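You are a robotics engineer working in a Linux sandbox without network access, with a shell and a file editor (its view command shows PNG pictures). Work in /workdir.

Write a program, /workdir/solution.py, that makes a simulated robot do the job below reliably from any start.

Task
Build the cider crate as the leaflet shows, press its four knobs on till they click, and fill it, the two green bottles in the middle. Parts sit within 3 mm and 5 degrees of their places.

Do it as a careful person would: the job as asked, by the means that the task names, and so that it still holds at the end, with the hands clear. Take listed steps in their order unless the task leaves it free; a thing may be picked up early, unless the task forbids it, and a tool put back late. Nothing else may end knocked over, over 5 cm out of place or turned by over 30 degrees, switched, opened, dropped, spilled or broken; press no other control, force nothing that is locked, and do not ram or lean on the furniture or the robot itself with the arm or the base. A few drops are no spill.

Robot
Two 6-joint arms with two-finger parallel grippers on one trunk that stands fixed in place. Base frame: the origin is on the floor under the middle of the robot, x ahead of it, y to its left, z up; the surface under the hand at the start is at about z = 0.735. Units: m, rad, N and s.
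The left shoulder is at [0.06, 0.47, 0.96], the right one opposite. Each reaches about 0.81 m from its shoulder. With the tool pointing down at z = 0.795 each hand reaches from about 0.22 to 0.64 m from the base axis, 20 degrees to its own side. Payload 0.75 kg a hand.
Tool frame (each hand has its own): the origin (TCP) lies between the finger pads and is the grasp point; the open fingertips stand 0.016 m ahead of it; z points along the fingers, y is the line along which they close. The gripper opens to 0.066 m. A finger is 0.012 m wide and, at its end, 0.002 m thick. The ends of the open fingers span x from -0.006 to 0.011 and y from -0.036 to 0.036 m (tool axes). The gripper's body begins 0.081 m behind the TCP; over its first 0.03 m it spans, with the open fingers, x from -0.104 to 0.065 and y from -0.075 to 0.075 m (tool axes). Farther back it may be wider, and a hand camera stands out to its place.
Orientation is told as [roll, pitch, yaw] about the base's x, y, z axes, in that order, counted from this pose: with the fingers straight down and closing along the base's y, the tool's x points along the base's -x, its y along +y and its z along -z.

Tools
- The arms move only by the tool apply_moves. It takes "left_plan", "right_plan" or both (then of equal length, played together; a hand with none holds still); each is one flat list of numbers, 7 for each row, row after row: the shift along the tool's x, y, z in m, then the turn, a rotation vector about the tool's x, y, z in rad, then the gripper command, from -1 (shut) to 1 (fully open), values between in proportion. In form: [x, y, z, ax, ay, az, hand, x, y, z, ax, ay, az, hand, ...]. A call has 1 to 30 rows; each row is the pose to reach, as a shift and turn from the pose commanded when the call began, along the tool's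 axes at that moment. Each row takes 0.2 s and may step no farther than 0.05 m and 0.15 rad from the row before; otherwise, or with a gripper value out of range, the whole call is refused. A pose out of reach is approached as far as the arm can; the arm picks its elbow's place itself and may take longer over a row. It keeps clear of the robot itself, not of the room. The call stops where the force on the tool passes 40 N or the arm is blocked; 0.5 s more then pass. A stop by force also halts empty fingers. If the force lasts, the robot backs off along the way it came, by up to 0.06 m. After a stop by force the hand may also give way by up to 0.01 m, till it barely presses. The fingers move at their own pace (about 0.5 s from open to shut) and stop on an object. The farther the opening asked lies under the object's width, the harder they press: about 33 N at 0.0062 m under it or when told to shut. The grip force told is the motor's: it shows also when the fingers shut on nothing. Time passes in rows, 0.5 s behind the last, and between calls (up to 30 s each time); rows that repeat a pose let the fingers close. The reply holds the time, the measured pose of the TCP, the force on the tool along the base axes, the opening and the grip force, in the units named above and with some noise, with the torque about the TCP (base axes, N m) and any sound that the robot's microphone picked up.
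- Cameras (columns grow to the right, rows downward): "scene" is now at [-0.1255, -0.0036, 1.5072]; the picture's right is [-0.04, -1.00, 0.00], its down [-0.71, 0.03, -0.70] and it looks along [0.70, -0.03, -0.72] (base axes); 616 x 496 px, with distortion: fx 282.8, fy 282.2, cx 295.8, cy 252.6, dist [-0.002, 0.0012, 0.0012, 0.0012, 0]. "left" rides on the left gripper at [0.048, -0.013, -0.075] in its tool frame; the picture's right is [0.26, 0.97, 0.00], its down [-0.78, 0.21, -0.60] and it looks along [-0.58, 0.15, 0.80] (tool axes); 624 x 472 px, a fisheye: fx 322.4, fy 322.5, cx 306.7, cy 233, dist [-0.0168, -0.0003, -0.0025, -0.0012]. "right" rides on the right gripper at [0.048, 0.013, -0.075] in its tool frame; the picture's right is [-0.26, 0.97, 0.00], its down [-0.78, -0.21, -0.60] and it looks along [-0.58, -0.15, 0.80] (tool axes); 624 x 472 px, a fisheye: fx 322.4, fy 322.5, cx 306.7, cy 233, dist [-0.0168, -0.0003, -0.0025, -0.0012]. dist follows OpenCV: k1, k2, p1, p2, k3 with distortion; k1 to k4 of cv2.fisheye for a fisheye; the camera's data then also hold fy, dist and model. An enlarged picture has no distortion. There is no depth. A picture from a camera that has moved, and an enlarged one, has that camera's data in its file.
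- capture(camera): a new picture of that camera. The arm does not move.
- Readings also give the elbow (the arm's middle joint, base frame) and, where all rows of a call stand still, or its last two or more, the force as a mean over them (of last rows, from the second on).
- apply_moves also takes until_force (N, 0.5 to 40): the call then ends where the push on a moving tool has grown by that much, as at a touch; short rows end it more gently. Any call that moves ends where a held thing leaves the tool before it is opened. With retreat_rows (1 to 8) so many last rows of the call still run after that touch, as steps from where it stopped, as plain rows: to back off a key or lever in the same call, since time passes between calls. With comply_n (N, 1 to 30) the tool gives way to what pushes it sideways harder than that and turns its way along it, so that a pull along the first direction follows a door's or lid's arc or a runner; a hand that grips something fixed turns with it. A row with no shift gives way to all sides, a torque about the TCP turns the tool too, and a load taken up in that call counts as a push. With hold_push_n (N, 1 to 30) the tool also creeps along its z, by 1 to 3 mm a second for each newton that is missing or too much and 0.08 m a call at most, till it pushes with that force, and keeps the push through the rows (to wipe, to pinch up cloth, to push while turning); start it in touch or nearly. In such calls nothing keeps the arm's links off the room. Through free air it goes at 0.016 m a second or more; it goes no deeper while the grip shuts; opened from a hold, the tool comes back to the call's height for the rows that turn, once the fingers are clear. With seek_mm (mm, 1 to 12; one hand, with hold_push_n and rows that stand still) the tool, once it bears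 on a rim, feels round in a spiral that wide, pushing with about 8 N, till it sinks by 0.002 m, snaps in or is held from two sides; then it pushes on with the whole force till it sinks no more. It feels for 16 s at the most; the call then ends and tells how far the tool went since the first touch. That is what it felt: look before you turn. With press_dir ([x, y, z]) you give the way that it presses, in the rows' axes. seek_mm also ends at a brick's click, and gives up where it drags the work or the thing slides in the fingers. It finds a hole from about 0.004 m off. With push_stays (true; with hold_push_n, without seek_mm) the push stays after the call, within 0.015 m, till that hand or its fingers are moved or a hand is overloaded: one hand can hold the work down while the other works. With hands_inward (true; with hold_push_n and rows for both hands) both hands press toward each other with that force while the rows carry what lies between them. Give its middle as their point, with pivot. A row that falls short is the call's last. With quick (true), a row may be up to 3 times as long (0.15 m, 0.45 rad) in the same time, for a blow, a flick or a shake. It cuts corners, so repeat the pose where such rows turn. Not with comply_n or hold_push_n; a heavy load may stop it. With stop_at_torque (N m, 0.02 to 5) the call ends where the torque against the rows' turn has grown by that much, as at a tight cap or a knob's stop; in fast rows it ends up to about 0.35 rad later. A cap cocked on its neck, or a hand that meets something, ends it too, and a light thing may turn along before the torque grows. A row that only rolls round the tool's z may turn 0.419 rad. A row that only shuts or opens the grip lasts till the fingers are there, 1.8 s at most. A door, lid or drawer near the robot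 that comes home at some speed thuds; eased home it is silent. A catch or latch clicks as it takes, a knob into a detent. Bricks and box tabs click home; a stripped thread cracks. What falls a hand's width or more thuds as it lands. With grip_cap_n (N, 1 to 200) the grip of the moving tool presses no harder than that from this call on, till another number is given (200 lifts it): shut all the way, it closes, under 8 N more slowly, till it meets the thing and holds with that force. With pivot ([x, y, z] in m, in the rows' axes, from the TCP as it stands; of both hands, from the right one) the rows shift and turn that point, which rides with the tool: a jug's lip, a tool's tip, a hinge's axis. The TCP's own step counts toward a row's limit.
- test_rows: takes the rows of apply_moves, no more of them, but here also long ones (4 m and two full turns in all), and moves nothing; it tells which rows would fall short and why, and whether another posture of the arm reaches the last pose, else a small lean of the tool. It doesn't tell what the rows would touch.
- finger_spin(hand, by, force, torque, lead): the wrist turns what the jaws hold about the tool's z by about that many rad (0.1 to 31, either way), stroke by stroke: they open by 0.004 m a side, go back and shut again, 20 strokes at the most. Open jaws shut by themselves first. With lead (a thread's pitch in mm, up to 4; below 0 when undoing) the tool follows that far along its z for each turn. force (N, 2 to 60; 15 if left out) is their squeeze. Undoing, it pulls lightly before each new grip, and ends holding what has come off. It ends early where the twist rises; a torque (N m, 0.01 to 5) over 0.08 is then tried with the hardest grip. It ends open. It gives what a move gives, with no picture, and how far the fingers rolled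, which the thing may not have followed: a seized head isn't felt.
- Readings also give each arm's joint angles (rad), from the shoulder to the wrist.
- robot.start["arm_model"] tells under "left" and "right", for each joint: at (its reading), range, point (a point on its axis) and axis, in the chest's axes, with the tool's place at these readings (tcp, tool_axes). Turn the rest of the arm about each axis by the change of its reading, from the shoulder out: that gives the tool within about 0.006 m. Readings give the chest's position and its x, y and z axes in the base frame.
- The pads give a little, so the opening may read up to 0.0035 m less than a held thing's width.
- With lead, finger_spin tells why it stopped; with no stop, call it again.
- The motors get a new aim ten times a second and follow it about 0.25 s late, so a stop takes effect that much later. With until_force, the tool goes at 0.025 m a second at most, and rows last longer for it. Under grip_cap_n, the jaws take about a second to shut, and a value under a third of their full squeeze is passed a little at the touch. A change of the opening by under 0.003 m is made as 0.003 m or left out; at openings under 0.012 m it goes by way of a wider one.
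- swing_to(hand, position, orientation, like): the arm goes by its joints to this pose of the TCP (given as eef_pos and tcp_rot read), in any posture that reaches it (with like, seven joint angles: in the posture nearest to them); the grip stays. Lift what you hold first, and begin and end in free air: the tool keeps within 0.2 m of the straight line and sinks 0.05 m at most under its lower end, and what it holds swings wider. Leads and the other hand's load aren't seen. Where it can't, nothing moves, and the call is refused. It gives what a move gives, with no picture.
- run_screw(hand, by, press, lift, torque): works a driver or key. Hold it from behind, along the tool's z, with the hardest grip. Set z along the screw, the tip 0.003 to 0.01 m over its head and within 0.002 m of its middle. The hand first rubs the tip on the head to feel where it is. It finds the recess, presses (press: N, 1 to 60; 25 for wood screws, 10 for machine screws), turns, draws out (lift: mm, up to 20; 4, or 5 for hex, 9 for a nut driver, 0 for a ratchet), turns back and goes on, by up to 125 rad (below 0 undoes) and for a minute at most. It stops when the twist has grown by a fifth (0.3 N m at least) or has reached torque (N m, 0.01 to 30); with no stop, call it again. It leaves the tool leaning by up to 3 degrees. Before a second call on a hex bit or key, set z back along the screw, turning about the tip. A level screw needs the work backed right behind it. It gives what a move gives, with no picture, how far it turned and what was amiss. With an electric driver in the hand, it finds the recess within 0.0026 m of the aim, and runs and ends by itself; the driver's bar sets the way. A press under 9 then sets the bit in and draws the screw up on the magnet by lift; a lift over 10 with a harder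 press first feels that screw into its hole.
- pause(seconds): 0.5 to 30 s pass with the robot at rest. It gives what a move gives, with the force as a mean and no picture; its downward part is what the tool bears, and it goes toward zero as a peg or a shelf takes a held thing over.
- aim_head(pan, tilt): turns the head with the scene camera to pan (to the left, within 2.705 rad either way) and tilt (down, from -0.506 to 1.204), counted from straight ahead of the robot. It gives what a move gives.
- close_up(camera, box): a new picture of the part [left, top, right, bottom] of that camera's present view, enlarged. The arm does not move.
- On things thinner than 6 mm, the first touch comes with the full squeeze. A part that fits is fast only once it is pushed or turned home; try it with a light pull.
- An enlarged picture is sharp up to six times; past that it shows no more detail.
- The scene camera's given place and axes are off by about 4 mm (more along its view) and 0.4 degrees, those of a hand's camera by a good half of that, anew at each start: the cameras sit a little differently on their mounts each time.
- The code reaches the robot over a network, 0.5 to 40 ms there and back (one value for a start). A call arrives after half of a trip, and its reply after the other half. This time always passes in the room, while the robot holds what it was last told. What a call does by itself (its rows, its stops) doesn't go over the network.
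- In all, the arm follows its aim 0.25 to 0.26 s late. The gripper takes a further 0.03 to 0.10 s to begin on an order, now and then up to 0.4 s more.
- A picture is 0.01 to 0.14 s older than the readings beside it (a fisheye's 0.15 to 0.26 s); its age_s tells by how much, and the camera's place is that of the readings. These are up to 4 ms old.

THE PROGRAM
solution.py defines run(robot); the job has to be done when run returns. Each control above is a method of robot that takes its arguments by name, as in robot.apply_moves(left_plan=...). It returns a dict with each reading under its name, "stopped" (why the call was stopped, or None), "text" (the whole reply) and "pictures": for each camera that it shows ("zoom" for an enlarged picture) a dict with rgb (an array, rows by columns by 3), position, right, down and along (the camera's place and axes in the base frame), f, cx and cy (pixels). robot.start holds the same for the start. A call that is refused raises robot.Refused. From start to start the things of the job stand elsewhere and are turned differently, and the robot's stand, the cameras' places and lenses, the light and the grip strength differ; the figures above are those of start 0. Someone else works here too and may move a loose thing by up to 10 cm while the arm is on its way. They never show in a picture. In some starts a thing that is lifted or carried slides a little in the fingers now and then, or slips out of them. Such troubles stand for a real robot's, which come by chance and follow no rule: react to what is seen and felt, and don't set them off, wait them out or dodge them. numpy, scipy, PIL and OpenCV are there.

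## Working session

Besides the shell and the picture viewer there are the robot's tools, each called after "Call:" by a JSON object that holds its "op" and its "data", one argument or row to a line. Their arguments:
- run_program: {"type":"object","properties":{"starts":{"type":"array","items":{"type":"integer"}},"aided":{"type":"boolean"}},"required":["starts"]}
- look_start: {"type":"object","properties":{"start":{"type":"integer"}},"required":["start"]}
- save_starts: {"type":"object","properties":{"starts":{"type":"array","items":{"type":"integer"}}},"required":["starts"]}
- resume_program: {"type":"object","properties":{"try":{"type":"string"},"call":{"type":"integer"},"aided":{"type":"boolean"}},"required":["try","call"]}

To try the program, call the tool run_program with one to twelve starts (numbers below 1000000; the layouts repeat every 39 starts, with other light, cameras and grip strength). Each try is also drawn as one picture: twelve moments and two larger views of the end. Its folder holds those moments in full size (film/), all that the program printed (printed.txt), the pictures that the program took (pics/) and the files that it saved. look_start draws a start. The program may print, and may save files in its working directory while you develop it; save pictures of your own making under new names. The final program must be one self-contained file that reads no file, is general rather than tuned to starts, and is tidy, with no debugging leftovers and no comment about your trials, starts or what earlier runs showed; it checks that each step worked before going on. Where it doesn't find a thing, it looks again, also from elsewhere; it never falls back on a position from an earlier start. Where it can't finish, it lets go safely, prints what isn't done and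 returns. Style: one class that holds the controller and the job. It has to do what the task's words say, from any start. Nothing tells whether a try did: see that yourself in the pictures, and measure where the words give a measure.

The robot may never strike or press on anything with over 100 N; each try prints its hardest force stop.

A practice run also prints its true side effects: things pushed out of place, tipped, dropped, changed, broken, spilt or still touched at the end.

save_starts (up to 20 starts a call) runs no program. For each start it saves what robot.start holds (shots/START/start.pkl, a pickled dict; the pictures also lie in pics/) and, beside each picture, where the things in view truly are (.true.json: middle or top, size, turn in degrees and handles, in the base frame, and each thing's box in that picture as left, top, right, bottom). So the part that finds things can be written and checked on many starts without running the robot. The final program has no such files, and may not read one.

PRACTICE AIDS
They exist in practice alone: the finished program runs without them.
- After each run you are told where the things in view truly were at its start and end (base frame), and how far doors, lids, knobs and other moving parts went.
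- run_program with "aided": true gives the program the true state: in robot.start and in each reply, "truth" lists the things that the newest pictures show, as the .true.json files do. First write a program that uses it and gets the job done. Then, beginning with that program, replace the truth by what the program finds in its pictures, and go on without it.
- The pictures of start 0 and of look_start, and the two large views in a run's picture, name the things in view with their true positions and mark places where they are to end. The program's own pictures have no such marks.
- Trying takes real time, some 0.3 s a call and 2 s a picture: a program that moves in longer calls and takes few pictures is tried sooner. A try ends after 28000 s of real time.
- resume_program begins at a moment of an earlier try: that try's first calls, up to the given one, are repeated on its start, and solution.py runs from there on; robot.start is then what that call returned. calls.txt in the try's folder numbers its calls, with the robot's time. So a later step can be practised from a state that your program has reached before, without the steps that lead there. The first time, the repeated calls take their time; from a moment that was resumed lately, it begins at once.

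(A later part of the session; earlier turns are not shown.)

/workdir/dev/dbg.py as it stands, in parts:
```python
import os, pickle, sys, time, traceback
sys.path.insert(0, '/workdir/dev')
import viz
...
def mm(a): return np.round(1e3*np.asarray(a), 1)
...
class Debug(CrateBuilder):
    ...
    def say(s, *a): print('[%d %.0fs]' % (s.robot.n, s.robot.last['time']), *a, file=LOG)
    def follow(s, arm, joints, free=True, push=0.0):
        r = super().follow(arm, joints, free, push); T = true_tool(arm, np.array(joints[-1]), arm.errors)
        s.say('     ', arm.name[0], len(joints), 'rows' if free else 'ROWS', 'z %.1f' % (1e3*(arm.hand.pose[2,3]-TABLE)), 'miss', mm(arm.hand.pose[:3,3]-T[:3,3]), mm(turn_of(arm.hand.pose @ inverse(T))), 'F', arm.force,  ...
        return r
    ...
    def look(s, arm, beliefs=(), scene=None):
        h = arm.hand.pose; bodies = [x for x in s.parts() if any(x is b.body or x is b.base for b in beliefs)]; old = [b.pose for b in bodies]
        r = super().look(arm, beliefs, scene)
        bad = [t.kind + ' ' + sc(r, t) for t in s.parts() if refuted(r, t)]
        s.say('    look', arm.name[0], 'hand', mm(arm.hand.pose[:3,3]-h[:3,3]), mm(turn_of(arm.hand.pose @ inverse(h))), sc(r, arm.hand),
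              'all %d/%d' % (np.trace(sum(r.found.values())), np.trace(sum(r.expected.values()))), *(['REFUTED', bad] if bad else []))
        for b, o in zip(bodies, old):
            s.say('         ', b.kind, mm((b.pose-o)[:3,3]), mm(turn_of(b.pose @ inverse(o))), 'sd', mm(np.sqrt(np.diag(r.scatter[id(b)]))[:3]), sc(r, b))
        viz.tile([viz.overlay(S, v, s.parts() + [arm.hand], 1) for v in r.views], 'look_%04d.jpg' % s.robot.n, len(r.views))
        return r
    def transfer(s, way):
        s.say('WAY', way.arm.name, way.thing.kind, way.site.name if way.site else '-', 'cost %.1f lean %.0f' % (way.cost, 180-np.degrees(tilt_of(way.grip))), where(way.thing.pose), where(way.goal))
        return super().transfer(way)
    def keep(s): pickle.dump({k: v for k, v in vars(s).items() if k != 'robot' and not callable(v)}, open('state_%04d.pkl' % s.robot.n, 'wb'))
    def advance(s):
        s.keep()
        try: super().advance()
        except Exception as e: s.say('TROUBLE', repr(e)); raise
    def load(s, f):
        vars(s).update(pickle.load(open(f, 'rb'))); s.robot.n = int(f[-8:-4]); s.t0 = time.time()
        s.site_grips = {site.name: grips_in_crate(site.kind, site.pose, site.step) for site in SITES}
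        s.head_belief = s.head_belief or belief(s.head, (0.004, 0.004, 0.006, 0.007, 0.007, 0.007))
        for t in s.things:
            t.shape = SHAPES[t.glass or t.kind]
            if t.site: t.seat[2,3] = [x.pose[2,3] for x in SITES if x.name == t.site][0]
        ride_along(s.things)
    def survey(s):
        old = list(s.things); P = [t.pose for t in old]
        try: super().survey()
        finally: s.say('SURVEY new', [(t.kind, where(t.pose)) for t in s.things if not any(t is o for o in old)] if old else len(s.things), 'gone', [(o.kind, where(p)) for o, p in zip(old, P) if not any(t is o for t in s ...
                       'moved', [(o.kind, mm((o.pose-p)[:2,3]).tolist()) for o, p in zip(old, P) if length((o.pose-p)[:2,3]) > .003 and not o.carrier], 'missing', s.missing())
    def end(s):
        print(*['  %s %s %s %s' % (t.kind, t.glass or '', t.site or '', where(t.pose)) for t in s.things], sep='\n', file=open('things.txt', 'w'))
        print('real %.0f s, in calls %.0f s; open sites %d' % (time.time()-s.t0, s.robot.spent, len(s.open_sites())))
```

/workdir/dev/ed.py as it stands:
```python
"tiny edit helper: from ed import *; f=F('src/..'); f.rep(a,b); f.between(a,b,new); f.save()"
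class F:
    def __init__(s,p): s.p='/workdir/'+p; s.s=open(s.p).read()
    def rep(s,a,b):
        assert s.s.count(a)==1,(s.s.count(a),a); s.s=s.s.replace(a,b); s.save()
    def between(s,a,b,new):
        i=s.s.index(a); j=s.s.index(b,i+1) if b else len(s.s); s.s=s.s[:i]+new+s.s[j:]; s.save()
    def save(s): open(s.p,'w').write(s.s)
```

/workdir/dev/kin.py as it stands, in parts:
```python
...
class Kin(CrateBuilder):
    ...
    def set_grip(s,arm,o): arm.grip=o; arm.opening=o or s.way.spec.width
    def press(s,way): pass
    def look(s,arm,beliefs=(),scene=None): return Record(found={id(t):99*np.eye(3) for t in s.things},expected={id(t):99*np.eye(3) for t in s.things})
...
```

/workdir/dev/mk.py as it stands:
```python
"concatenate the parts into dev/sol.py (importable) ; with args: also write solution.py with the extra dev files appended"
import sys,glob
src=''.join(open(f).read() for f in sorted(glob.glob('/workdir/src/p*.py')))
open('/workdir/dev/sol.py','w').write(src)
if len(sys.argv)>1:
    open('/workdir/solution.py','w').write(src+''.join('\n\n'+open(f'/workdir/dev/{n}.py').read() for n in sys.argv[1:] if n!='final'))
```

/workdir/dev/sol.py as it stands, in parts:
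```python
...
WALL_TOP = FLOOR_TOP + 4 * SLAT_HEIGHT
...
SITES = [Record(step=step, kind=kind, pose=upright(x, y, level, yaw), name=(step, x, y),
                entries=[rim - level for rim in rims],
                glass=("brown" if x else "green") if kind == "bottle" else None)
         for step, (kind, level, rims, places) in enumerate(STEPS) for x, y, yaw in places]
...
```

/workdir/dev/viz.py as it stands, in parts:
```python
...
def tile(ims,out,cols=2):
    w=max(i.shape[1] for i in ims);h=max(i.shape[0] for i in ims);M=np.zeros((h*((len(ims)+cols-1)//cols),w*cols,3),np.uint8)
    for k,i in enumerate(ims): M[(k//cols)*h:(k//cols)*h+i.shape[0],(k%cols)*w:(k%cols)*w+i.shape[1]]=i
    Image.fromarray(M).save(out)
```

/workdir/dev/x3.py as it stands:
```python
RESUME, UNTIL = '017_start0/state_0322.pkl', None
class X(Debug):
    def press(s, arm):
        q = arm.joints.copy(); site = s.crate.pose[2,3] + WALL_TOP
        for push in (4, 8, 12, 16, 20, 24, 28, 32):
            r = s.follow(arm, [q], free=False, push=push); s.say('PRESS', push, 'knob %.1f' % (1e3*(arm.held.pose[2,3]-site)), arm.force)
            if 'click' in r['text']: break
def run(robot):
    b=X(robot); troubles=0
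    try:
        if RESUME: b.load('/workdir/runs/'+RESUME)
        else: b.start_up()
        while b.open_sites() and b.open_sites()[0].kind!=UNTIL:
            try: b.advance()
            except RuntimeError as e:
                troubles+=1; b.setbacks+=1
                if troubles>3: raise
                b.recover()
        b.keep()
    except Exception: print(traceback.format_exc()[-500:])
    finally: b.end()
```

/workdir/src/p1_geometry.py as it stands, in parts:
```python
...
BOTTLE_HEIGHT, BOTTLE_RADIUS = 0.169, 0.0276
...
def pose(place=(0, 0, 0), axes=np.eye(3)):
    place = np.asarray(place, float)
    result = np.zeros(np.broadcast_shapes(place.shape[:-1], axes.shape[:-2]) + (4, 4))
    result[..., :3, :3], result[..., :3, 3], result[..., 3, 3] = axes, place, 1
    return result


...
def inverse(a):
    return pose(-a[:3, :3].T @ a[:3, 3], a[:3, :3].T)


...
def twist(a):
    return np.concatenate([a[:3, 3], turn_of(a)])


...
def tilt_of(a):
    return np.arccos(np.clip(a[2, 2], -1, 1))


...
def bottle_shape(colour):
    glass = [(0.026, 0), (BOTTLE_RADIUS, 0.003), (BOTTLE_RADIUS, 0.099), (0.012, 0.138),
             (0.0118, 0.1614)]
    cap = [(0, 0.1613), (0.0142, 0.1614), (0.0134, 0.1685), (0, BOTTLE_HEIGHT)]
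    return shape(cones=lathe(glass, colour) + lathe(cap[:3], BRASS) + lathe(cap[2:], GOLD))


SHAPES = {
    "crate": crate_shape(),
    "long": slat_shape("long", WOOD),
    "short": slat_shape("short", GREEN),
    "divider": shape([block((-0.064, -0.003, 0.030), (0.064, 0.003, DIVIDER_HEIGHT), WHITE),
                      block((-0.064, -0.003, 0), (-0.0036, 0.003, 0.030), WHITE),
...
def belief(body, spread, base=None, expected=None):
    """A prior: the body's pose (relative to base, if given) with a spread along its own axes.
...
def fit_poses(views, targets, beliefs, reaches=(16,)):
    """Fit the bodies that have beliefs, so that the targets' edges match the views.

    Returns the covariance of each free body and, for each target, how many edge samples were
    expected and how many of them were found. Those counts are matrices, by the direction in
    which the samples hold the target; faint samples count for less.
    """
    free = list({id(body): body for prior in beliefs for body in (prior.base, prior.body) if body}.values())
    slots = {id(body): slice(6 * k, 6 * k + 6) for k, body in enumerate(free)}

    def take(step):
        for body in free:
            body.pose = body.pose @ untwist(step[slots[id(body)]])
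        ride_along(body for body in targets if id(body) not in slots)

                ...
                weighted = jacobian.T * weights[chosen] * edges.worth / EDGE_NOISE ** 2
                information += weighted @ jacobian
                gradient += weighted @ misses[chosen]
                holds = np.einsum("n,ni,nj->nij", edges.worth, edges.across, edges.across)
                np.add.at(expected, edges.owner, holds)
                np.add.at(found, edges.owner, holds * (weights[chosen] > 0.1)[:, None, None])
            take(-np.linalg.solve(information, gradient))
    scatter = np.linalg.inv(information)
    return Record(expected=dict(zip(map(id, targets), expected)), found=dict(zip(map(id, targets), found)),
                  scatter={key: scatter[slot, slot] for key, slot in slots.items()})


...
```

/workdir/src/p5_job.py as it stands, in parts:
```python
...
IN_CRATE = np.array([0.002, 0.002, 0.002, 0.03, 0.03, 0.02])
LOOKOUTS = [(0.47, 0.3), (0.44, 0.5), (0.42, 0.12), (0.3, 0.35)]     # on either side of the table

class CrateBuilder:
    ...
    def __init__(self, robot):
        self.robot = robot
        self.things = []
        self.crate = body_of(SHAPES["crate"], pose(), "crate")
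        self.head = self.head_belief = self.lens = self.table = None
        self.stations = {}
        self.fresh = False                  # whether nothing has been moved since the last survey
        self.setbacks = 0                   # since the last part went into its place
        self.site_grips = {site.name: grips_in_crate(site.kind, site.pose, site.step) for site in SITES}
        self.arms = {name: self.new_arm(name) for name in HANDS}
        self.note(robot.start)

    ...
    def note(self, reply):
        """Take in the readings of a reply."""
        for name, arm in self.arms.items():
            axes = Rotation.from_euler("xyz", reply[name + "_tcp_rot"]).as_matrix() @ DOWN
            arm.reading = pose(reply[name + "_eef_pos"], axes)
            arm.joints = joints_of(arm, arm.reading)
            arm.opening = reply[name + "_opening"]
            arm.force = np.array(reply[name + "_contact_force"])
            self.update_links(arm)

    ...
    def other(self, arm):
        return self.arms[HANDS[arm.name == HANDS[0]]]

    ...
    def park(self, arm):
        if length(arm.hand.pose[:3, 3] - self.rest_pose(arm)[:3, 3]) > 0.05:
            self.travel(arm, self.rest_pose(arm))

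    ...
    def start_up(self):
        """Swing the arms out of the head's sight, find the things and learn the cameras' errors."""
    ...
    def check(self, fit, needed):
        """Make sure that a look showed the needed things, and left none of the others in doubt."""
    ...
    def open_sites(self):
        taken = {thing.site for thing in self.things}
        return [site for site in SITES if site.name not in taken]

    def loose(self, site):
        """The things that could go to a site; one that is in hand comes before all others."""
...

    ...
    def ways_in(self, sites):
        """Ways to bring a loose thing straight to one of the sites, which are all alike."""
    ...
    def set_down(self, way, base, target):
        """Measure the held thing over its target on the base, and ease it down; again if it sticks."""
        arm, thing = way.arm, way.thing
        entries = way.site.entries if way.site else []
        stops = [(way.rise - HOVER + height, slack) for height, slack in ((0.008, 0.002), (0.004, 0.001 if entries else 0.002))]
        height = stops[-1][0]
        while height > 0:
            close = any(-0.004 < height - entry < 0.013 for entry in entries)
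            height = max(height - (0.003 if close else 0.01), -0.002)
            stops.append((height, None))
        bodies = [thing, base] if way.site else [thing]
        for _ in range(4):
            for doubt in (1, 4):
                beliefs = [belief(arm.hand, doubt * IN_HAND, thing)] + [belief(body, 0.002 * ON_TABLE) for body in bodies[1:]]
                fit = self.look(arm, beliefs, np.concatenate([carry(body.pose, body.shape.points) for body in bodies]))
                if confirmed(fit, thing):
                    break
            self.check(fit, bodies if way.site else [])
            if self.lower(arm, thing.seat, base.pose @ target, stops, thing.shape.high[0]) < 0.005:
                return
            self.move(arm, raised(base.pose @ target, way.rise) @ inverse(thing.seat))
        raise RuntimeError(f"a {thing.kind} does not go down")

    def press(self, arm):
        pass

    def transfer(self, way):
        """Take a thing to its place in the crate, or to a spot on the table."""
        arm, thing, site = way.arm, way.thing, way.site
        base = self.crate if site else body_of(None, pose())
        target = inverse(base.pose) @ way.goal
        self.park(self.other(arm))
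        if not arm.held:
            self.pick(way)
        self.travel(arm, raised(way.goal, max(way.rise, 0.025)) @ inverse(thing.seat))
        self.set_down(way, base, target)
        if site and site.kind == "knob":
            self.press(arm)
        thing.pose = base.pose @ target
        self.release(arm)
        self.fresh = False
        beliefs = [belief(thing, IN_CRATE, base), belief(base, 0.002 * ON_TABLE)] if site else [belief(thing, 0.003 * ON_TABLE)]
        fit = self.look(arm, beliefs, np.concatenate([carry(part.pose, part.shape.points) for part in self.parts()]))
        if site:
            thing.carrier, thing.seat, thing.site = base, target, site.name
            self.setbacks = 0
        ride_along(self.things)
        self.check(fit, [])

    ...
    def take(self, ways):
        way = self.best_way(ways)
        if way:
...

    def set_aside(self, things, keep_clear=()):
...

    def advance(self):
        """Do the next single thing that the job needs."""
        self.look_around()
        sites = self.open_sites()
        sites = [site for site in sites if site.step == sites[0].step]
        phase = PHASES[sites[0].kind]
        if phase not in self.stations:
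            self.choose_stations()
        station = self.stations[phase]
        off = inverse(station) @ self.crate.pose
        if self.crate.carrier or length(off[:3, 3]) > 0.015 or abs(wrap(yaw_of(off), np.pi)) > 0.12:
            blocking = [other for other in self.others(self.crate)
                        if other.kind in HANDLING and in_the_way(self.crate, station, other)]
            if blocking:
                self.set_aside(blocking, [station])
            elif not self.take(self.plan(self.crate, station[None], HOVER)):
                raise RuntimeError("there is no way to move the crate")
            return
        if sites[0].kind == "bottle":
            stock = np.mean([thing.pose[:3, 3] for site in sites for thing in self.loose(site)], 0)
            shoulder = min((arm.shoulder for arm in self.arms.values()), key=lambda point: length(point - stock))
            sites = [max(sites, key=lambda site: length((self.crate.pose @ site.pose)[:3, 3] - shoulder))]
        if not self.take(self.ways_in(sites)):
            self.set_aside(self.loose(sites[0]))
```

```bash
cd /workdir; cp -r src /workdir/dev/src_bak_1; python - <<'E'
import sys; sys.path.insert(0,'/workdir/dev')
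from ed import *
f=F('src/p1_geometry.py')
f.rep('''    glass = [(0.026, 0), (BOTTLE_RADIUS, 0.003), (BOTTLE_RADIUS, 0.099), (0.012, 0.138),
             (0.0118, 0.1614)]
    cap = [(0, 0.1613), (0.0142, 0.1614), (0.0134, 0.1685), (0, BOTTLE_HEIGHT)]''',
'''    glass = [(0.026, 0), (BOTTLE_RADIUS, 0.003), (BOTTLE_RADIUS, 0.0985), (0.0144, 0.130),
             (0.0122, 0.140), (0.012, 0.1617)]
    cap = [(0, 0.1616), (0.0139, 0.1617), (0.0137, 0.1684), (0, BOTTLE_HEIGHT)]''')
f.rep('''    expected and how many of them were found. Those counts are matrices, by the direction in
    which the samples hold the target; faint samples count for less.
''','''    expected and how many of them were found, with those of its riders. The counts are matrices,
    by the direction in which the samples hold the target; faint samples count for less.
''')
f.rep('''    return Record(expected=dict(zip(map(id, targets), expected)), found=dict(zip(map(id, targets), found)),
                  scatter={key: scatter[slot, slot] for key, slot in slots.items()})''',
'''    groups = {id(body): [other is body or other.carrier is body for other in targets] for body in targets}
    return Record(expected={key: expected[group].sum(0) for key, group in groups.items()},
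                  found={key: found[group].sum(0) for key, group in groups.items()},
                  scatter={key: scatter[slot, slot] for key, slot in slots.items()})''')
f=F('src/p5_job.py')
f.rep('''        self.setbacks = 0                   # since the last part went into its place
''','''        self.setbacks = 0                   # since the last part went into its place
        self.snapped = False                # whether the knob in hand was heard to go home
''')
f.rep('''        """Take in the readings of a reply."""
''','''        """Take in the readings of a reply."""
        self.snapped |= "snap" in str(reply.get("heard"))
''')
f.rep('''            self.check(fit, bodies if way.site else [])
''','''            self.check(fit, bodies[1:])
''')
f.rep('''    def press(self, arm):
        pass
''','''    def press(self, arm):
        """Push the knob in hand down, a little harder each time, till it is heard to snap on."""
        joints = arm.joints
        for push in range(4, 60, 4):
            if not self.snapped:
                self.follow(arm, [joints], free=False, push=push)
        self.follow(arm, [joints], free=False)
        if not self.snapped:
            raise RuntimeError("a knob does not click")
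''')
f.rep('''        self.set_down(way, base, target)
''','''        self.snapped = False
        self.set_down(way, base, target)
''')
f.rep('''        if site:
            thing.carrier, thing.seat, thing.site = base, target, site.name
''','''        if site:
            seat = inverse(base.pose) @ thing.pose if site.kind == "bottle" else target
            thing.carrier, thing.seat, thing.site = base, seat, site.name
''')
f.rep('''        if not self.take(self.ways_in(sites)):
            self.set_aside(self.loose(sites[0]))
''','''        if not self.take(self.ways_in(sites)):
            self.set_aside(self.loose(sites[0]))

    def work(self):
        """Do the job, getting over troubles as they come. Returns what stopped it, if anything."""
        trouble = None
        for _ in range(PATIENCE):
            try:
                if trouble:
                    print("Looking anew:", trouble)
                    self.recover()
                    trouble = None
                elif any(arm.mount is None for arm in self.arms.values()):
                    self.start_up()
                elif self.open_sites():
                    self.advance()
                else:
                    for arm in self.arms.values():
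                        self.park(arm)
                    return None
            except (RuntimeError, self.robot.Refused) as error:
                trouble = error
                self.setbacks += 1
                if self.setbacks > 6:
                    break
        return trouble or "it takes too many moves"
''')
f.rep('''LOOKOUTS =''','''PATIENCE = 70                           # moves and fresh looks, at the most
LOOKOUTS =''')
f=F('dev/dbg.py')
f.rep('''        r = super().look(arm, beliefs, scene)
''','''        before = pickle.dumps((s.things, s.arms, s.head, s.crate, arm.name, beliefs)); r = super().look(arm, beliefs, scene)
        pickle.dump((before, [v.picture for v in r.views]), open('look_%04d.pkl' % s.robot.n, 'wb'))
''')
f.rep('''    def keep(s):''','''    def press(s, arm):
        try: super().press(arm)
        finally: s.say('PRESSED', s.snapped, 'knob %.1f' % (1e3*(arm.held.pose[2,3]-s.crate.pose[2,3]-WALL_TOP)))
    def recover(s):
        try: super().recover()
        except Exception as e: s.say('TROUBLE in recover', repr(e)); raise
    def table_views(s):
        before = pickle.dumps((s.things, s.arms, s.head, s.crate)); v = super().table_views()
        pickle.dump((before, [x.picture for x in v]), open('table_%04d.pkl' % s.robot.n, 'wb')); return v
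    def keep(s):''')
f.rep('''        s.head_belief = s.head_belief or belief(s.head, (0.004, 0.004, 0.006, 0.007, 0.007, 0.007))
        for t in s.things:
            t.shape = SHAPES[t.glass or t.kind]
            if t.site: t.seat[2,3] = [x.pose[2,3] for x in SITES if x.name == t.site][0]
''','''        for t in s.things: t.shape = SHAPES[t.glass or t.kind]
''')
f.rep('''        finally: s.say('SURVEY new',''','''        finally: s.say('SURVEY head', mm(twist(inverse(s.head_belief.expected) @ s.head.pose)), 'new',''')
f.rep('''        return super().transfer(way)
''','''        super().transfer(way)
        if way.site:
            e = inverse(s.crate.pose @ way.site.pose) @ s.measured
            s.say('PLACED', way.thing.kind, mm(e[:3,3]), 'tilt %.1f' % np.degrees(tilt_of(e)))
''')
f.rep('''        viz.tile(''','''        if bodies: s.measured = beliefs[0].body.pose
        viz.tile(''')
open('/workdir/dev/x3.py','w').write('''RESUME = None
def run(robot):
    b=Debug(robot)
    try:
        if RESUME: b.load('/workdir/runs/'+RESUME)
        print('END', b.work())
        b.keep()
    except Exception: print(traceback.format_exc()[-700:])
    finally: b.end()
''')
E
python dev/mk.py dbg x3; grep -n "mount" src/p5_job.py | head -20
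```

```text
35:            grip=FULL_OPENING, held=None, load=0.0, mount=None, hand=hand,
193:    def view(self, picture, body, mount):
194:        return Record(picture=picture, body=body, mount=mount, things=self.things,
200:        if arm.mount is None:
201:            arm.mount = inverse(arm.reading) @ camera_pose(picture)
202:        return self.view(picture, arm.hand, arm.mount)
323:            self.find_mount(arm)
327:    def find_mount(self, arm):
330:        camera = body_of(None, arm.hand.pose @ arm.mount)
331:        view.body, view.mount, view.things = camera, pose(), []
333:        arm.mount = inverse(arm.hand.pose) @ camera.pose
644:                elif any(arm.mount is None for arm in self.arms.values()):
```

```bash
cd /workdir; sed -i 's/def press(s,way): pass/def press(s,arm): pass/' dev/kin.py; cp dev/sol.py /tmp/sol_kin.py; (OMP_NUM_THREADS=1 nohup python dev/kin.py $(seq 0 38) > /tmp/kin1.txt 2>&1 &); echo started
```

```text
started
```

Call:
{"op": "run_program", "data": {
  "starts": [1,2,5]
}}

```text
start 1: the program ran to its end; ended at 931 s after 649 calls; force stops 2, the hardest at 41 N; side effects: porch crate knob1 is still touched; picture: runs/019_start1/film.png
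truly, at the start (base frame, m): crate floor middle [0.498, 0.023, 0.785], turned 96.0 degrees; short slat middle [0.529, 0.204, 0.744], turned -4.0 degrees; long slat middle [0.293, 0.274, 0.744], turned -88.0 degrees; short slat middle [0.517, 0.269, 0.744], turned 4.0 degrees; long slat middle [0.465, 0.449, 0.744], turned -9.0 degrees; short slat middle [0.52, 0.312, 0.744], turned 0.0 degrees; long slat middle [0.292, -0.007, 0.744], turned 101.0 degrees; short slat middle [0.66, 0.362, 0.744], turned 6.0 degrees; long slat middle [0.36, 0.041, 0.744], turned -93.0 degrees; cross divider middle [0.34, -0.18, 0.773], turned 0.0 degrees; cross divider middle [0.34, -0.23, 0.773], turned 0.0 degrees; stubby cider bottle middle [0.484, -0.182, 0.82], turned -87.0 degrees; stubby apple juice bottle middle [0.477, -0.29, 0.82], turned -100.0 degrees; stubby cider bottle middle [0.492, -0.38, 0.82], turned -96.0 degrees; stubby cider bottle middle [0.588, -0.185, 0.82], turned -53.0 degrees; stubby apple juice bottle middle [0.64, -0.301, 0.82], turned -129.0 degrees
truly, at the end (base frame, m): crate floor middle [0.365, 0.002, 0.785], turned -180.0 degrees; short slat middle [0.255, 0.001, 0.758], turned -90.0 degrees; long slat middle [0.365, -0.075, 0.812], turned -180.0 degrees; short slat middle [0.254, 0.001, 0.794], turned -90.0 degrees; long slat middle [0.364, 0.077, 0.812], turned 0.0 degrees; short slat middle [0.474, 0.002, 0.794], turned -90.0 degrees; long slat middle [0.365, -0.075, 0.776], turned 0.0 degrees; short slat middle [0.474, 0.002, 0.758], turned -90.0 degrees; long slat middle [0.365, 0.078, 0.776], turned 0.0 degrees; cross divider middle [0.331, 0.002, 0.779], turned 89.0 degrees; cross divider middle [0.399, 0.002, 0.779], turned 90.0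 degrees; stubby cider bottle middle [0.484, -0.182, 0.82], turned -87.0 degrees; stubby apple juice bottle middle [0.477, -0.29, 0.82], turned -100.0 degrees; stubby cider bottle middle [0.492, -0.38, 0.82], turned -96.0 degrees; stubby cider bottle middle [0.588, -0.185, 0.82], turned -53.0 degrees; stubby apple juice bottle middle [0.64, -0.301, 0.82], turned -129.0 degrees
Looking anew: a crate is not where it was
Looking anew: the right arm was stopped: stopped in row 3 (right hand): the force on the tool passed its limit at 40 N (the readings are from after the stop); the commanded pose is now the measured one
Looking anew: a knob does not click
Looking anew: a knob does not click
Looking anew: a knob does not click
Looking anew: a knob does not click
Looking anew: a knob does not click
END the right arm was stopped: stopped in row 2 (right hand): the force on the tool passed its limit at 41 N (the readings are from after the stop); the commanded pose is now the measured one
real 1375 s, in calls 1260 s; open sites 10

start 2: the program ran to its end; ended at 1587 s after 1389 calls; force stops 0; side effects: none; picture: runs/019_start2/film.png
truly, at the start (base frame, m): crate floor middle [0.491, -0.045, 0.785], turned -91.0 degrees; short slat middle [0.541, 0.12, 0.744], turned 2.0 degrees; long slat middle [0.288, 0.284, 0.744], turned -94.0 degrees; short slat middle [0.522, 0.198, 0.744], turned 4.0 degrees; long slat middle [0.365, 0.269, 0.744], turned -94.0 degrees; short slat middle [0.592, 0.27, 0.744], turned -5.0 degrees; long slat middle [0.304, -0.005, 0.744], turned -90.0 degrees; short slat middle [0.528, 0.358, 0.744], turned -25.0 degrees; long slat middle [0.348, -0.017, 0.744], turned -89.0 degrees; cross divider middle [0.34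, -0.23, 0.773], turned 0.0 degrees; cross divider middle [0.34, -0.28, 0.773], turned 0.0 degrees; stubby cider bottle middle [0.497, -0.232, 0.82], turned -83.0 degrees; stubby apple juice bottle middle [0.485, -0.319, 0.82], turned 44.0 degrees; stubby cider bottle middle [0.374, -0.448, 0.82], turned -59.0 degrees; stubby cider bottle middle [0.597, -0.252, 0.82], turned 174.0 degrees; stubby apple juice bottle middle [0.57, -0.345, 0.82], turned -90.0 degrees
truly, at the end (base frame, m): crate floor middle [0.372, -0.056, 0.785], turned 180.0 degrees; short slat middle [0.482, -0.056, 0.758], turned -90.0 degrees; long slat middle [0.288, 0.284, 0.744], turned -94.0 degrees; short slat middle [0.262, -0.055, 0.758], turned -90.0 degrees; long slat middle [0.373, 0.02, 0.776], turned 0.0 degrees; short slat middle [0.262, -0.056, 0.794], turned -90.0 degrees; long slat middle [0.413, -0.631, 0.744], turned -180.0 degrees; short slat middle [0.439, 0.196, 0.744], turned -30.0 degrees; long slat middle [0.372, -0.132, 0.776], turned 180.0 degrees; cross divider middle [0.338, -0.056, 0.779], turned 90.0 degrees; cross divider middle [0.406, -0.056, 0.779], turned 89.0 degrees; stubby cider bottle middle [0.497, -0.232, 0.82], turned -83.0 degrees; stubby apple juice bottle middle [0.485, -0.319, 0.82], turned 44.0 degrees; stubby cider bottle middle [0.374, -0.448, 0.82], turned -59.0 degrees; stubby cider bottle middle [0.597, -0.252, 0.82], turned 174.0 degrees; stubby apple juice bottle middle [0.57, -0.345, 0.82], turned -90.0 degrees
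Looking anew: a long is not where it was
END it takes too many moves
real 1755 s, in calls 1574 s; open sites 13

start 5: the program ran to its end; ended at 1111 s after 783 calls; force stops 28, the hardest at 40 N; side effects: porch crate bottle3 is still touched; picture: runs/019_start5/film.png
truly, at the start (base frame, m): crate floor middle [0.532, -0.004, 0.785], turned -92.0 degrees; short slat middle [0.564, 0.469, 0.744], turned -147.0 degrees; long slat middle [0.331, 0.321, 0.744], turned 88.0 degrees; short slat middle [0.561, 0.232, 0.744], turned -155.0 degrees; long slat middle [0.429, 0.272, 0.744], turned -87.0 degrees; short slat middle [0.569, 0.311, 0.744], turned -1.0 degrees; long slat middle [0.326, 0.023, 0.744], turned -94.0 degrees; short slat middle [0.577, 0.376, 0.744], turned 2.0 degrees; long slat middle [0.398, -0.004, 0.744], turned -88.0 degrees; cross divider middle [0.39, -0.18, 0.773], turned 0.0 degrees; cross divider middle [0.39, -0.23, 0.773], turned 0.0 degrees; stubby cider bottle middle [0.542, -0.192, 0.82], turned -80.0 degrees; stubby apple juice bottle middle [0.488, -0.303, 0.82], turned -75.0 degrees; stubby cider bottle middle [0.438, -0.401, 0.82], turned 150.0 degrees; stubby cider bottle middle [0.72, -0.282, 0.82], turned -63.0 degrees; stubby apple juice bottle middle [0.632, -0.232, 0.82], turned -79.0 degrees
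truly, at the end (base frame, m): crate floor middle [0.372, -0.022, 0.785], turned 177.0 degrees; short slat middle [0.482, -0.028, 0.794], turned 87.0 degrees; long slat middle [0.376, 0.054, 0.812], turned 177.0 degrees; short slat middle [0.482, -0.027, 0.758], turned 87.0 degrees; long slat middle [0.376, 0.054, 0.776], turned -3.0 degrees; short slat middle [0.262, -0.017, 0.794], turned -93.0 degrees; long slat middle [0.368, -0.098, 0.812], turned -3.0 degrees; short slat middle [0.262, -0.017, 0.758], turned -93.0 degrees; long slat middle [0.367, -0.098, 0.776], turned 177.0 degrees; cross divider middle [0.338, -0.021, 0.779], turned 87.0 degrees; cross divider middle [0.406, -0.024, 0.779], turned 88.0 degrees; stubby cider bottle middle [0.443, 0.008, 0.834], turned -22.0 degrees; stubby apple juice bottle middle [0.373, 0.01, 0.834], turned -78.0 degrees; stubby cider bottle middle [0.44, -0.058, 0.834], turned 147.0 degrees; stubby cider bottle middle [0.699, -0.304, 0.839], turned -62.0 degrees; stubby apple juice bottle middle [0.373, -0.057, 0.834], turned -37.0 degrees
Looking anew: the right arm was stopped: stopped in row 2 (right hand): the force on the tool passed its limit at 40 N (the readings are from after the stop); the commanded pose is now the measured one
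Looking anew: the right arm was stopped: stopped in row 2 (right hand): the force on the tool passed its limit at 40 N (the readings are from after the stop); the commanded pose is now the measured one
Looking anew: the right arm was stopped: stopped in row 5 (right hand): the force on the tool passed its limit at 40 N (the readings are from after the stop); the commanded pose is now the measured one
Looking anew: the right arm was stopped: stopped in row 5 (right hand): the force on the tool passed its limit at 40 N (the readings are from after the stop); the commanded pose is now the measured one
Looking anew: the right arm was stopped: stopped in row 6 (right hand): the force on the tool passed its limit at 40 N (the readings are from after the stop); the commanded pose is now the measured one
Looking anew: the right arm was stopped: stopped in row 3 (right hand): the force on the tool passed its limit at 40 N (the readings are from after the stop); the commanded pose is now the measured one
END the right arm was stopped: stopped in row 3 (right hand): the force on the tool passed its limit at 40 N (the readings are from after the stop); the commanded pose is now the measured one
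real 1555 s, in calls 1449 s; open sites 1
```

```bash
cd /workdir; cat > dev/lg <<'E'
#!/bin/bash
# usage: dev/lg RUN_startN from to [pattern-to-drop] [width]
d=$(ls -d /workdir/runs/$1* | head -1)
awk -v a=$2 -v b=$3 '{ if (match($0,/^\[[0-9]+/)) n=substr($0,2,RLENGTH-1)+0; if (n>=a && n<=b) print }' $d/log.txt | sed -E 's/ +/ /g; s/\[ /[/g; s/ \]/]/g; s/\(left hand\).*//; s/\(right hand\).*//; s/ tilt 0.0//g; s/ 0.7350//g; s/ yaw//g' | grep -vE "${4:-^$}" | cut -c1-${5:-150}
E
dev/lg 019_start1 0 2000 'rows|ROWS| look | sd |lower' 170 | head -70
```

```text
[7 6s] SURVEY head [-1.6 -3.6 -1.1 -4.1 2.8 -5.4] new 23 gone [] moved [] missing []
[15 36s] WAY left long - cost 2.2 lean 0 (0.3681 0.0418 -93.2) (0.4400 0.5500 -0.0)
[36 77s] WAY right long - cost 2.2 lean 0 (0.2993 -0.0056 -79.5) (0.4400 -0.5000 120.0)
[59 119s] WAY left crate - cost 2.6 lean 42 (0.5056 0.0237 -84.6) (0.3660 0.0020 -0.0)
[64 134s] TROUBLE RuntimeError('a crate is not where it was')
[72 147s] SURVEY head [-1.2 -3.1 -1.4 -4. 2.8 -5.6] new [('rack', '(0.3469 -0.2042 -180.0)')] gone [('rack', '(0.3473 -0.2039 -179.9)')] moved [('crate', [-78.8, -4.2]), 
[72 147s] WAY left crate - cost 1.0 lean 24 (0.4198 0.0278 0.7351 -84.7) (0.3660 0.0020 -0.0)
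[92 181s] WAY right divider (0, -0.034, 0) cost 0.5 lean 12 (0.3470 -0.1792 0.7430 0.0) (0.3319 0.0033 0.7490 89.9)
[128 233s] PLACED divider [0.3 -0.4 0.8] tilt 0.2
[128 233s] WAY right divider (0, 0.034, 0) cost 0.6 lean 12 (0.3468 -0.2292 0.7430 -180.0) (0.4000 0.0032 0.7490 -89.9)
[159 273s] PLACED divider [0.5 -0.5 0.2] tilt 0.2
[159 273s] WAY left short (1, -0.11, 0) cost 0.9 lean 10 (0.5361 0.2045 -4.2) (0.2567 0.0031 0.7490 -90.0)
[197 328s] PLACED short [0.2 -0.8 0.3] tilt 0.7
[197 328s] WAY left short (1, 0.11, 0) cost 1.4 lean 20 (0.6681 0.3631 -174.1) (0.4773 0.0022 0.7490 90.1)
[232 373s] PLACED short [0.3 0.3 -0.1] tilt 0.6
[232 373s] WAY right long (2, 0, -0.076) cost 0.1 lean 0 (0.4380 -0.5000 120.0) (0.3673 -0.0736 0.7670 179.5)
[264 422s] PLACED long [-0.3 -0.5 0.6] tilt 0.3
[264 422s] WAY left long (2, 0, 0.076) cost 0.1 lean 0 (0.4394 0.5497 0.2) (0.3686 0.0776 0.7670 -0.5)
[295 467s] PLACED long [-0.4 0.6 0.6] tilt 0.1
[295 467s] WAY left short (3, -0.11, 0) cost 0.8 lean 0 (0.5249 0.2700 -176.3) (0.2581 0.0023 0.7850 89.5)
[321 501s] PLACED short [-0.1 0.6 0.] tilt 0.9
[321 501s] WAY left short (3, 0.11, 0) cost 1.5 lean 20 (0.5277 0.3129 180.0) (0.4781 0.0005 0.7850 89.5)
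[352 540s] PLACED short [1.2 0.9 0.4] tilt 0.4
[352 540s] WAY left long (4, 0, 0.076) cost 0.0 lean 0 (0.4724 0.4504 -9.0) (0.3697 0.0773 0.8030 -0.8)
[377 574s] PLACED long [-1.1 0.4 0.8] tilt 0.3
[377 574s] WAY left long (4, 0, -0.076) cost 2.9 lean 40 (0.3004 0.2750 -87.7) (0.3675 -0.0748 0.8030 179.2)
[404 608s] PLACED long [-0.7 -0.8 0.2] tilt 0.3
[404 608s] WAY right knob (5, -0.11, -0.076) cost 0.4 lean 0 (0.3278 -0.3212 0.0) (0.2575 -0.0733 0.8210 -0.7)
 !! call 439 apply_moves STOPPED stopped in row 3 
[440 660s] PRESSED False knob -7.3
[440 660s] TROUBLE RuntimeError('the right arm was stopped: stopped in row 3 
[447 670s] SURVEY head [-0.8 -1.2 0. -2.3 3.3 -5.6] new [] gone [] moved [('bottle', [-3.0, -0.9])] missing []
[447 670s] WAY right knob (5, -0.11, -0.076) cost 0.3 lean 2 (0.2560 -0.5523 1.0186 -29.9 tilt 1.2) (0.2564 -0.0773 0.8210 -0.1)
[474 704s] PRESSED False knob -1.0
[474 704s] TROUBLE RuntimeError('a knob does not click')
[481 714s] SURVEY head [-1.6 -2.3 -0.1 -3.1 2.6 -8.5] new [] gone [] moved [] missing []
[481 714s] WAY right knob (5, -0.11, -0.076) cost 0.1 lean 3 (0.2655 -0.5492 1.0053 -29.4 tilt 2.7) (0.2571 -0.0762 0.8210 0.1)
[509 750s] PRESSED False knob -5.2
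[509 750s] TROUBLE RuntimeError('a knob does not click')
[516 760s] SURVEY head [-1.6 -1.8 -0.1 -1.9 2.3 -7.] new [] gone [] moved [] missing []
[516 760s] WAY right knob (5, -0.11, -0.076) cost 0.3 lean 6 (0.2666 -0.5508 1.0131 -29.3 tilt 5.8) (0.2578 -0.0759 0.8211 0.1)
[543 794s] PRESSED False knob -2.4
[543 794s] TROUBLE RuntimeError('a knob does not click')
[550 804s] SURVEY head [-1.6 -1.3 -0.6 -2. 3.2 -7.3] new [] gone [] moved [] missing []
[550 804s] WAY right knob (5, -0.11, -0.076) cost 0.3 lean 3 (0.2615 -0.5525 1.0146 -29.7 tilt 2.8) (0.2571 -0.0769 0.8211 0.2)
[577 838s] PRESSED False knob 3.0
[577 838s] TROUBLE RuntimeError('a knob does not click')
[584 848s] SURVEY head [-0.9 -2. -1. -3. 2.9 -5.9] new [] gone [] moved [] missing []
[584 848s] WAY right knob (5, -0.11, -0.076) cost 0.3 lean 7 (0.2555 -0.5547 1.0185 -29.2 tilt 7.3) (0.2566 -0.0779 0.8211 0.3)
[615 887s] PRESSED False knob -2.9
[615 887s] TROUBLE RuntimeError('a knob does not click')
[622 897s] SURVEY head [0.1 -3.9 -3.2 -5.3 1.3 -3.5] new [] gone [] moved [('crate', [6.7, 5.9])] missing []
[622 897s] WAY right knob (5, -0.11, -0.076) cost 0.3 lean 14 (0.2461 -0.5507 1.0118 -28.8 tilt 13.9) (0.2622 -0.0713 0.8211 -0.2)
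 !! call 648 apply_moves STOPPED stopped in row 2 
[649 931s] PRESSED False knob -5.1
[649 931s] TROUBLE RuntimeError('the right arm was stopped: stopped in row 2 
```

```bash
cd /workdir; dev/lg 019_start1 404 474 'SURVEY' 130 | cut -c1-140
```

```text
[404 608s] look l hand [0.2 0.3 0.2] [-1.4 1.2 0.] 24/36 0.62 all 1654/2265 REFUTED ['short 10/60 0.18', 'short 16/67 0.25', 'shor
[404 608s] long [-0.3 -0.7 0.2] [4.4 -0.5 -0.8] sd [0.7 0.4 0.6] 113/121 0.93
[404 608s] crate [0.4 0.1 0.] [0. -0. -0.2] sd [0.2 0.1 0.] 553/820 0.51
[404 608s] PLACED long [-0.7 -0.8 0.2] tilt 0.3
[404 608s] WAY right knob (5, -0.11, -0.076) cost 0.4 lean 0 (0.3278 -0.3212 0.0) (0.2575 -0.0733 0.8210 -0.7)
[406 619s] l 36 rows z 305.6 miss [-0.8 -0.5 0.7] [1.6 -9.7 0.6] F [-4.8 -2.7 -5.5] open 35.9
[408 624s] r 22 rows z 68.6 miss [-3.3 -1.8 -1.4] [-2.5 6.9 -1.7] F [2.3 0.1 4.9] open 50.0
[409 624s] look r hand [-0.5 0.3 0.7] [-4. 2.7 1.6] 24/27 0.88 all 208/302 REFUTED ['bottle 25/58 0.31', 'bottle 16/43 0.29']
[409 624s] knob [0.2 0. -0.] [0. -0. 0.] sd [0.3 0.2 0.1] 28/29 0.98
[410 626s] r 1 rows z 47.3 miss [-1.4 -0.8 -0.7] [-2.3 3.8 1.7] F [1.7 1.9 4.8] open 35.9
[411 627s] r 1 rows z 27.5 miss [-0.9 -0.9 -0.5] [-3.6 5.4 1.5] F [-0.2 0.8 4.5] open 35.9
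[412 628s] r 1 rows z 21.4 miss [0.3 0.1 0.4] [1.6 0.4 1.5] F [0.9 0.7 4.8] open 35.9
[412 628s] lower 3 calls, ends [0.3 0.2 0.4] [1.6 0.4 1.5]
[414 631s] r 3 rows z 46.5 miss [-0. 0.1 0.2] [-2.1 -3.6 -2.8] F [-1.7 -1.7 -7.9] open 20.3
[415 635s] r 18 rows z 141.3 miss [3.9 3.7 4.3] [13.6 -3. 7.7] F [0.1 0.9 4.6] open 20.3
[417 635s] look r hand [-0. 0.4 -1.5] [-2. -5.9 -1.6] 30/73 0.27 all 1356/2226 REFUTED ['short 26/97 0.29', 'short 25/121 0.22']
[417 635s] knob [-0.4 0.1 -2.3] [1.7 -2.2 -1.3] sd [0.6 0.3 1.] 19/37 0.41
[417 635s] crate [-0.7 -0.2 0.] [0. 0. 0.7] sd [0.1 0.1 0.] 735/1178 0.48
[419 635s] look r hand [-0. 0. -0.5] [-0.4 -1. -0.6] 35/72 0.37 all 1358/2228 REFUTED ['short 22/97 0.24', 'short 24/122 0.22']
[419 635s] knob [0. 0.1 -1.] [9.1 22.5 0.3] sd [0.6 0.3 1.] 21/36 0.51
[419 635s] crate [-0. -0. 0.] [0. 0. 0.] sd [0.1 0.1 0.] 733/1179 0.48
[420 638s] r 1 rows z 130.1 miss [0.3 1. -0.3] [4. 1. -6.4] F [0.2 -0.9 3.7] open 20.3
[421 639s] r 1 rows z 126.3 miss [-0.1 0.1 -0.1] [-4.7 -1.8 0.5] F [1.2 1.6 4.6] open 20.3
[422 640s] r 1 rows z 123.2 miss [0.2 -0.8 -0.2] [-5.8 -0.1 0.5] F [-0.5 0.7 4.3] open 20.3
[423 641s] r 1 rows z 120.0 miss [-0.3 0.1 -0.4] [4.9 1.4 0.6] F [0.7 1.5 3.7] open 20.3
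[424 642s] r 1 rows z 117.1 miss [-0.1 0.2 -0.3] [2.8 2.1 0.3] F [-0.3 0.1 4.2] open 20.3
[425 644s] r 1 rows z 108.9 miss [0.3 0.3 1.5] [3.6 -0.5 2.4] F [0.7 0.2 3.9] open 19.7
[425 644s] lower 6 calls, ends [0.3 0.4 0.5] [3.6 -0.5 2.4]
[426 645s] r 1 ROWS z 107.6 miss [-0.4 -0.4 -1.3] [-0. -0. -0.] F [2.7 5.6 8.3] open 19.7 push 4
[427 646s] r 1 ROWS z 107.6 miss [-0.3 -0.3 -1.3] [-0. -0. -0.] F [-3.6 -5.9 6.5] open 19.7 push 8
[428 647s] r 1 ROWS z 107.4 miss [-0.3 -0.2 -1.5] [-1.5 2.6 -2.] F [-1.7 -4.6 11.7] open 19.7 push 12
[429 648s] r 1 ROWS z 107.5 miss [-0.4 -0.3 -1.4] [0.2 3.6 -2.] F [3.5 4.7 6.6] open 19.7 push 16
[430 649s] r 1 ROWS z 107.5 miss [-0.3 -0.4 -1.4] [0.9 6.3 -2.] F [2.2 3.7 8.4] open 19.7 push 20
[431 650s] r 1 ROWS z 107.4 miss [-0.4 -0.4 -1.5] [1.4 5.5 -6.] F [4.2 5.7 11.3] open 19.7 push 24
[432 651s] r 1 ROWS z 107.2 miss [-0.4 -0.6 -1.7] [1.4 5.5 -6.] F [4.4 5.5 15.2] open 19.7 push 28
[433 652s] r 1 ROWS z 107.1 miss [-0.4 -0.7 -1.8] [3.9 9.2 -11.] F [3.5 4.8 17.9] open 19.7 push 32
[434 654s] r 1 ROWS z 106.4 miss [-0.5 -0.9 -2.5] [3.9 9.2 -9.] F [5.6 10.4 21.3] open 19.4 push 36
[435 655s] r 1 ROWS z 105.4 miss [-0.7 -0.9 -3.5] [2.4 11.8 -14.] F [2.6 3. 23.1] open 19.4 push 40
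[436 656s] r 1 ROWS z 100.6 miss [-2.2 -2.6 -8.3] [-10. 17.3 -13.1] F [4.6 9. 26.9] open 19.4 push 44
[437 657s] r 1 ROWS z 100.6 miss [-2.2 -2.6 -8.3] [-8.3 18.3 -14.1] F [3.6 4.3 31.8] open 19.2 push 48
[438 658s] r 1 ROWS z 100.6 miss [-2.3 -2.7 -8.3] [-7.5 21. -15.1] F [3.5 4.5 32.3] open 19.2 push 52
 !! call 439 apply_moves STOPPED stopped in row 3 
[440 660s] PRESSED False knob -7.3
[440 660s] TROUBLE RuntimeError('the right arm was stopped: stopped in row 3 
[442 662s] r 3 rows z 124.9 miss [-0.1 -0.5 -1.2] [1. -1.6 -0.8] F [0.9 1.4 -7.7] open 19.2
[444 670s] r 29 rows z 306.0 miss [-0.3 -2.1 1.1] [-5. -10.9 1.2] F [-6. 3.4 -3.8] open 19.2
[447 670s] WAY right knob (5, -0.11, -0.076) cost 0.3 lean 2 (0.2560 -0.5523 1.0186 -29.9 tilt 1.2) (0.2564 -0.0773 0.8210 -0.1)
[449 679s] r 29 rows z 137.1 miss [-3.9 0.3 -1.4] [-9.2 9.4 1.7] F [0.8 0.8 5.1] open 19.2
[451 679s] look r hand [0.9 -0.6 -0.5] [0.7 -2.5 -1.3] 25/57 0.41 all 1331/2101 REFUTED ['long 12/31 0.32', 'short 31/115 0.25', '
[451 679s] knob [3. 0.9 -0.4] [19. -20.7 -0.6] sd [1.3 0.4 1.8] 10/28 0.33
[451 679s] crate [-0.6 -0.3 0.] [-0. 0. -0.5] sd [0.1 0.1 0.] 718/1114 0.45
[453 679s] look r hand [-0. 0.1 -0.4] [-0.1 -0.4 -0.5] 22/68 0.26 all 1248/2097 REFUTED ['long 12/59 0.21', 'short 26/115 0.22', '
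[453 679s] knob [4.3 3.3 -15.6] [-16.6 46.5 1.5] sd [1.5 0.7 3.4] 5/33 0.23
[453 679s] crate [-0. 0.1 0.] [-0. 0. 0.6] sd [0.1 0.1 0.] 684/1101 0.46
[454 682s] r 1 rows z 144.5 miss [0.2 -0.9 -0.8] [-2.1 2.1 1.2] F [5.7 12.6 -1.2] open 19.2
[455 683s] r 1 rows z 142.6 miss [0.5 0.5 0.9] [1.9 -0.1 -7.8] F [4.8 10.5 -1.4] open 19.2
[456 684s] r 1 rows z 137.9 miss [-0.1 -1.5 -1.1] [0.7 1.1 -6.1] F [5. 12.5 -1.7] open 19.2
[457 685s] r 1 rows z 136.5 miss [-0. -0.5 0.1] [0. -0.9 1.8] F [6. 12. -2.3] open 19.2
[458 686s] r 1 rows z 133.1 miss [-0.7 -0.2 -0.7] [-1. 0.2 1.4] F [5.2 11.7 -1.7] open 19.2
[459 687s] r 1 rows z 122.1 miss [-0.5 -0.7 0.2] [-0.8 0.5 10.8] F [0.6 1.2 5.] open 19.2
[459 687s] lower 6 calls, ends [-0.7 -1. -1.2] [16.7 -7.7 41.4]
[460 688s] r 1 ROWS z 117.9 miss [-1.3 -2.4 -4.2] [-8. 3.1 -0.2] F [0.6 2.2 3.7] open 19.2 push 4
[461 690s] r 1 ROWS z 117.8 miss [-2. -3.4 -4.3] [-14.1 5.2 -2.4] F [-1.4 -3.8 -4.] open 19.2 push 8
[462 691s] r 1 ROWS z 118.1 miss [-2.6 -1.4 -4.] [-4.9 7.5 -2.] F [0.2 0.6 0.] open 19.2 push 12
[463 692s] r 1 ROWS z 117.9 miss [-3.3 -1.7 -4.2] [-6.5 10.1 -4.] F [1. 3.9 0.6] open 19.2 push 16
[464 693s] r 1 ROWS z 116.8 miss [-5. -3.6 -5.3] [-15.4 12.7 -4.2] F [1.5 2.1 3.4] open 19.2 push 20
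[465 694s] r 1 ROWS z 114.1 miss [-5.3 -3.3 -8.] [-14.8 15.5 -4.2] F [1.5 1.6 4.5] open 19.2 push 24
[466 695s] r 1 ROWS z 109.3 miss [-7.9 -7.3 -12.8] [-32.6 26.6 -6.4] F [-0.3 -1.1 2.4] open 19.2 push 28
[467 696s] r 1 ROWS z 105.9 miss [-9. -8.1 -16.2] [-36.2 30.1 -4.4] F [1.3 0.9 4.4] open 19.2 push 32
[468 697s] r 1 ROWS z 101.9 miss [-11.5 -11. -20.3] [-52.9 43.3 -9.4] F [-0.6 -0.8 2.] open 19.2 push 36
[469 698s] r 1 ROWS z 98.4 miss [-12. -11.7 -23.8] [-53.9 44.9 -9.4] F [2.5 3.1 7.3] open 19.2 push 40
[470 700s] r 1 ROWS z 98.2 miss [-12.1 -11.7 -24.] [-53. 49. -9.3] F [0.4 1.4 9.6] open 19.2 push 44
[471 701s] r 1 ROWS z 96.5 miss [-12.8 -12.7 -25.7] [-52.3 51.9 -14.3] F [2.5 4.2 10.7] open 19.2 push 48
[472 702s] r 1 ROWS z 87.5 miss [-17. -20.2 -34.6] [-90. 68.3 -15.9] F [0.6 1.3 3.6] open 19.2 push 52
[473 703s] r 1 ROWS z 83.7 miss [-18.6 -21.5 -38.4] [-93. 73.6 -20.8] F [0.3 1.2 3.7] open 19.2 push 56
[474 704s] r 1 ROWS z 122.3 miss [-1.6 0.5 0.1] [10.2 -6.5 3.2] F [0.4 -0.2 -5.4] open 19.2
[474 704s] PRESSED False knob -1.0
[474 704s] TROUBLE RuntimeError('a knob does not click')
```

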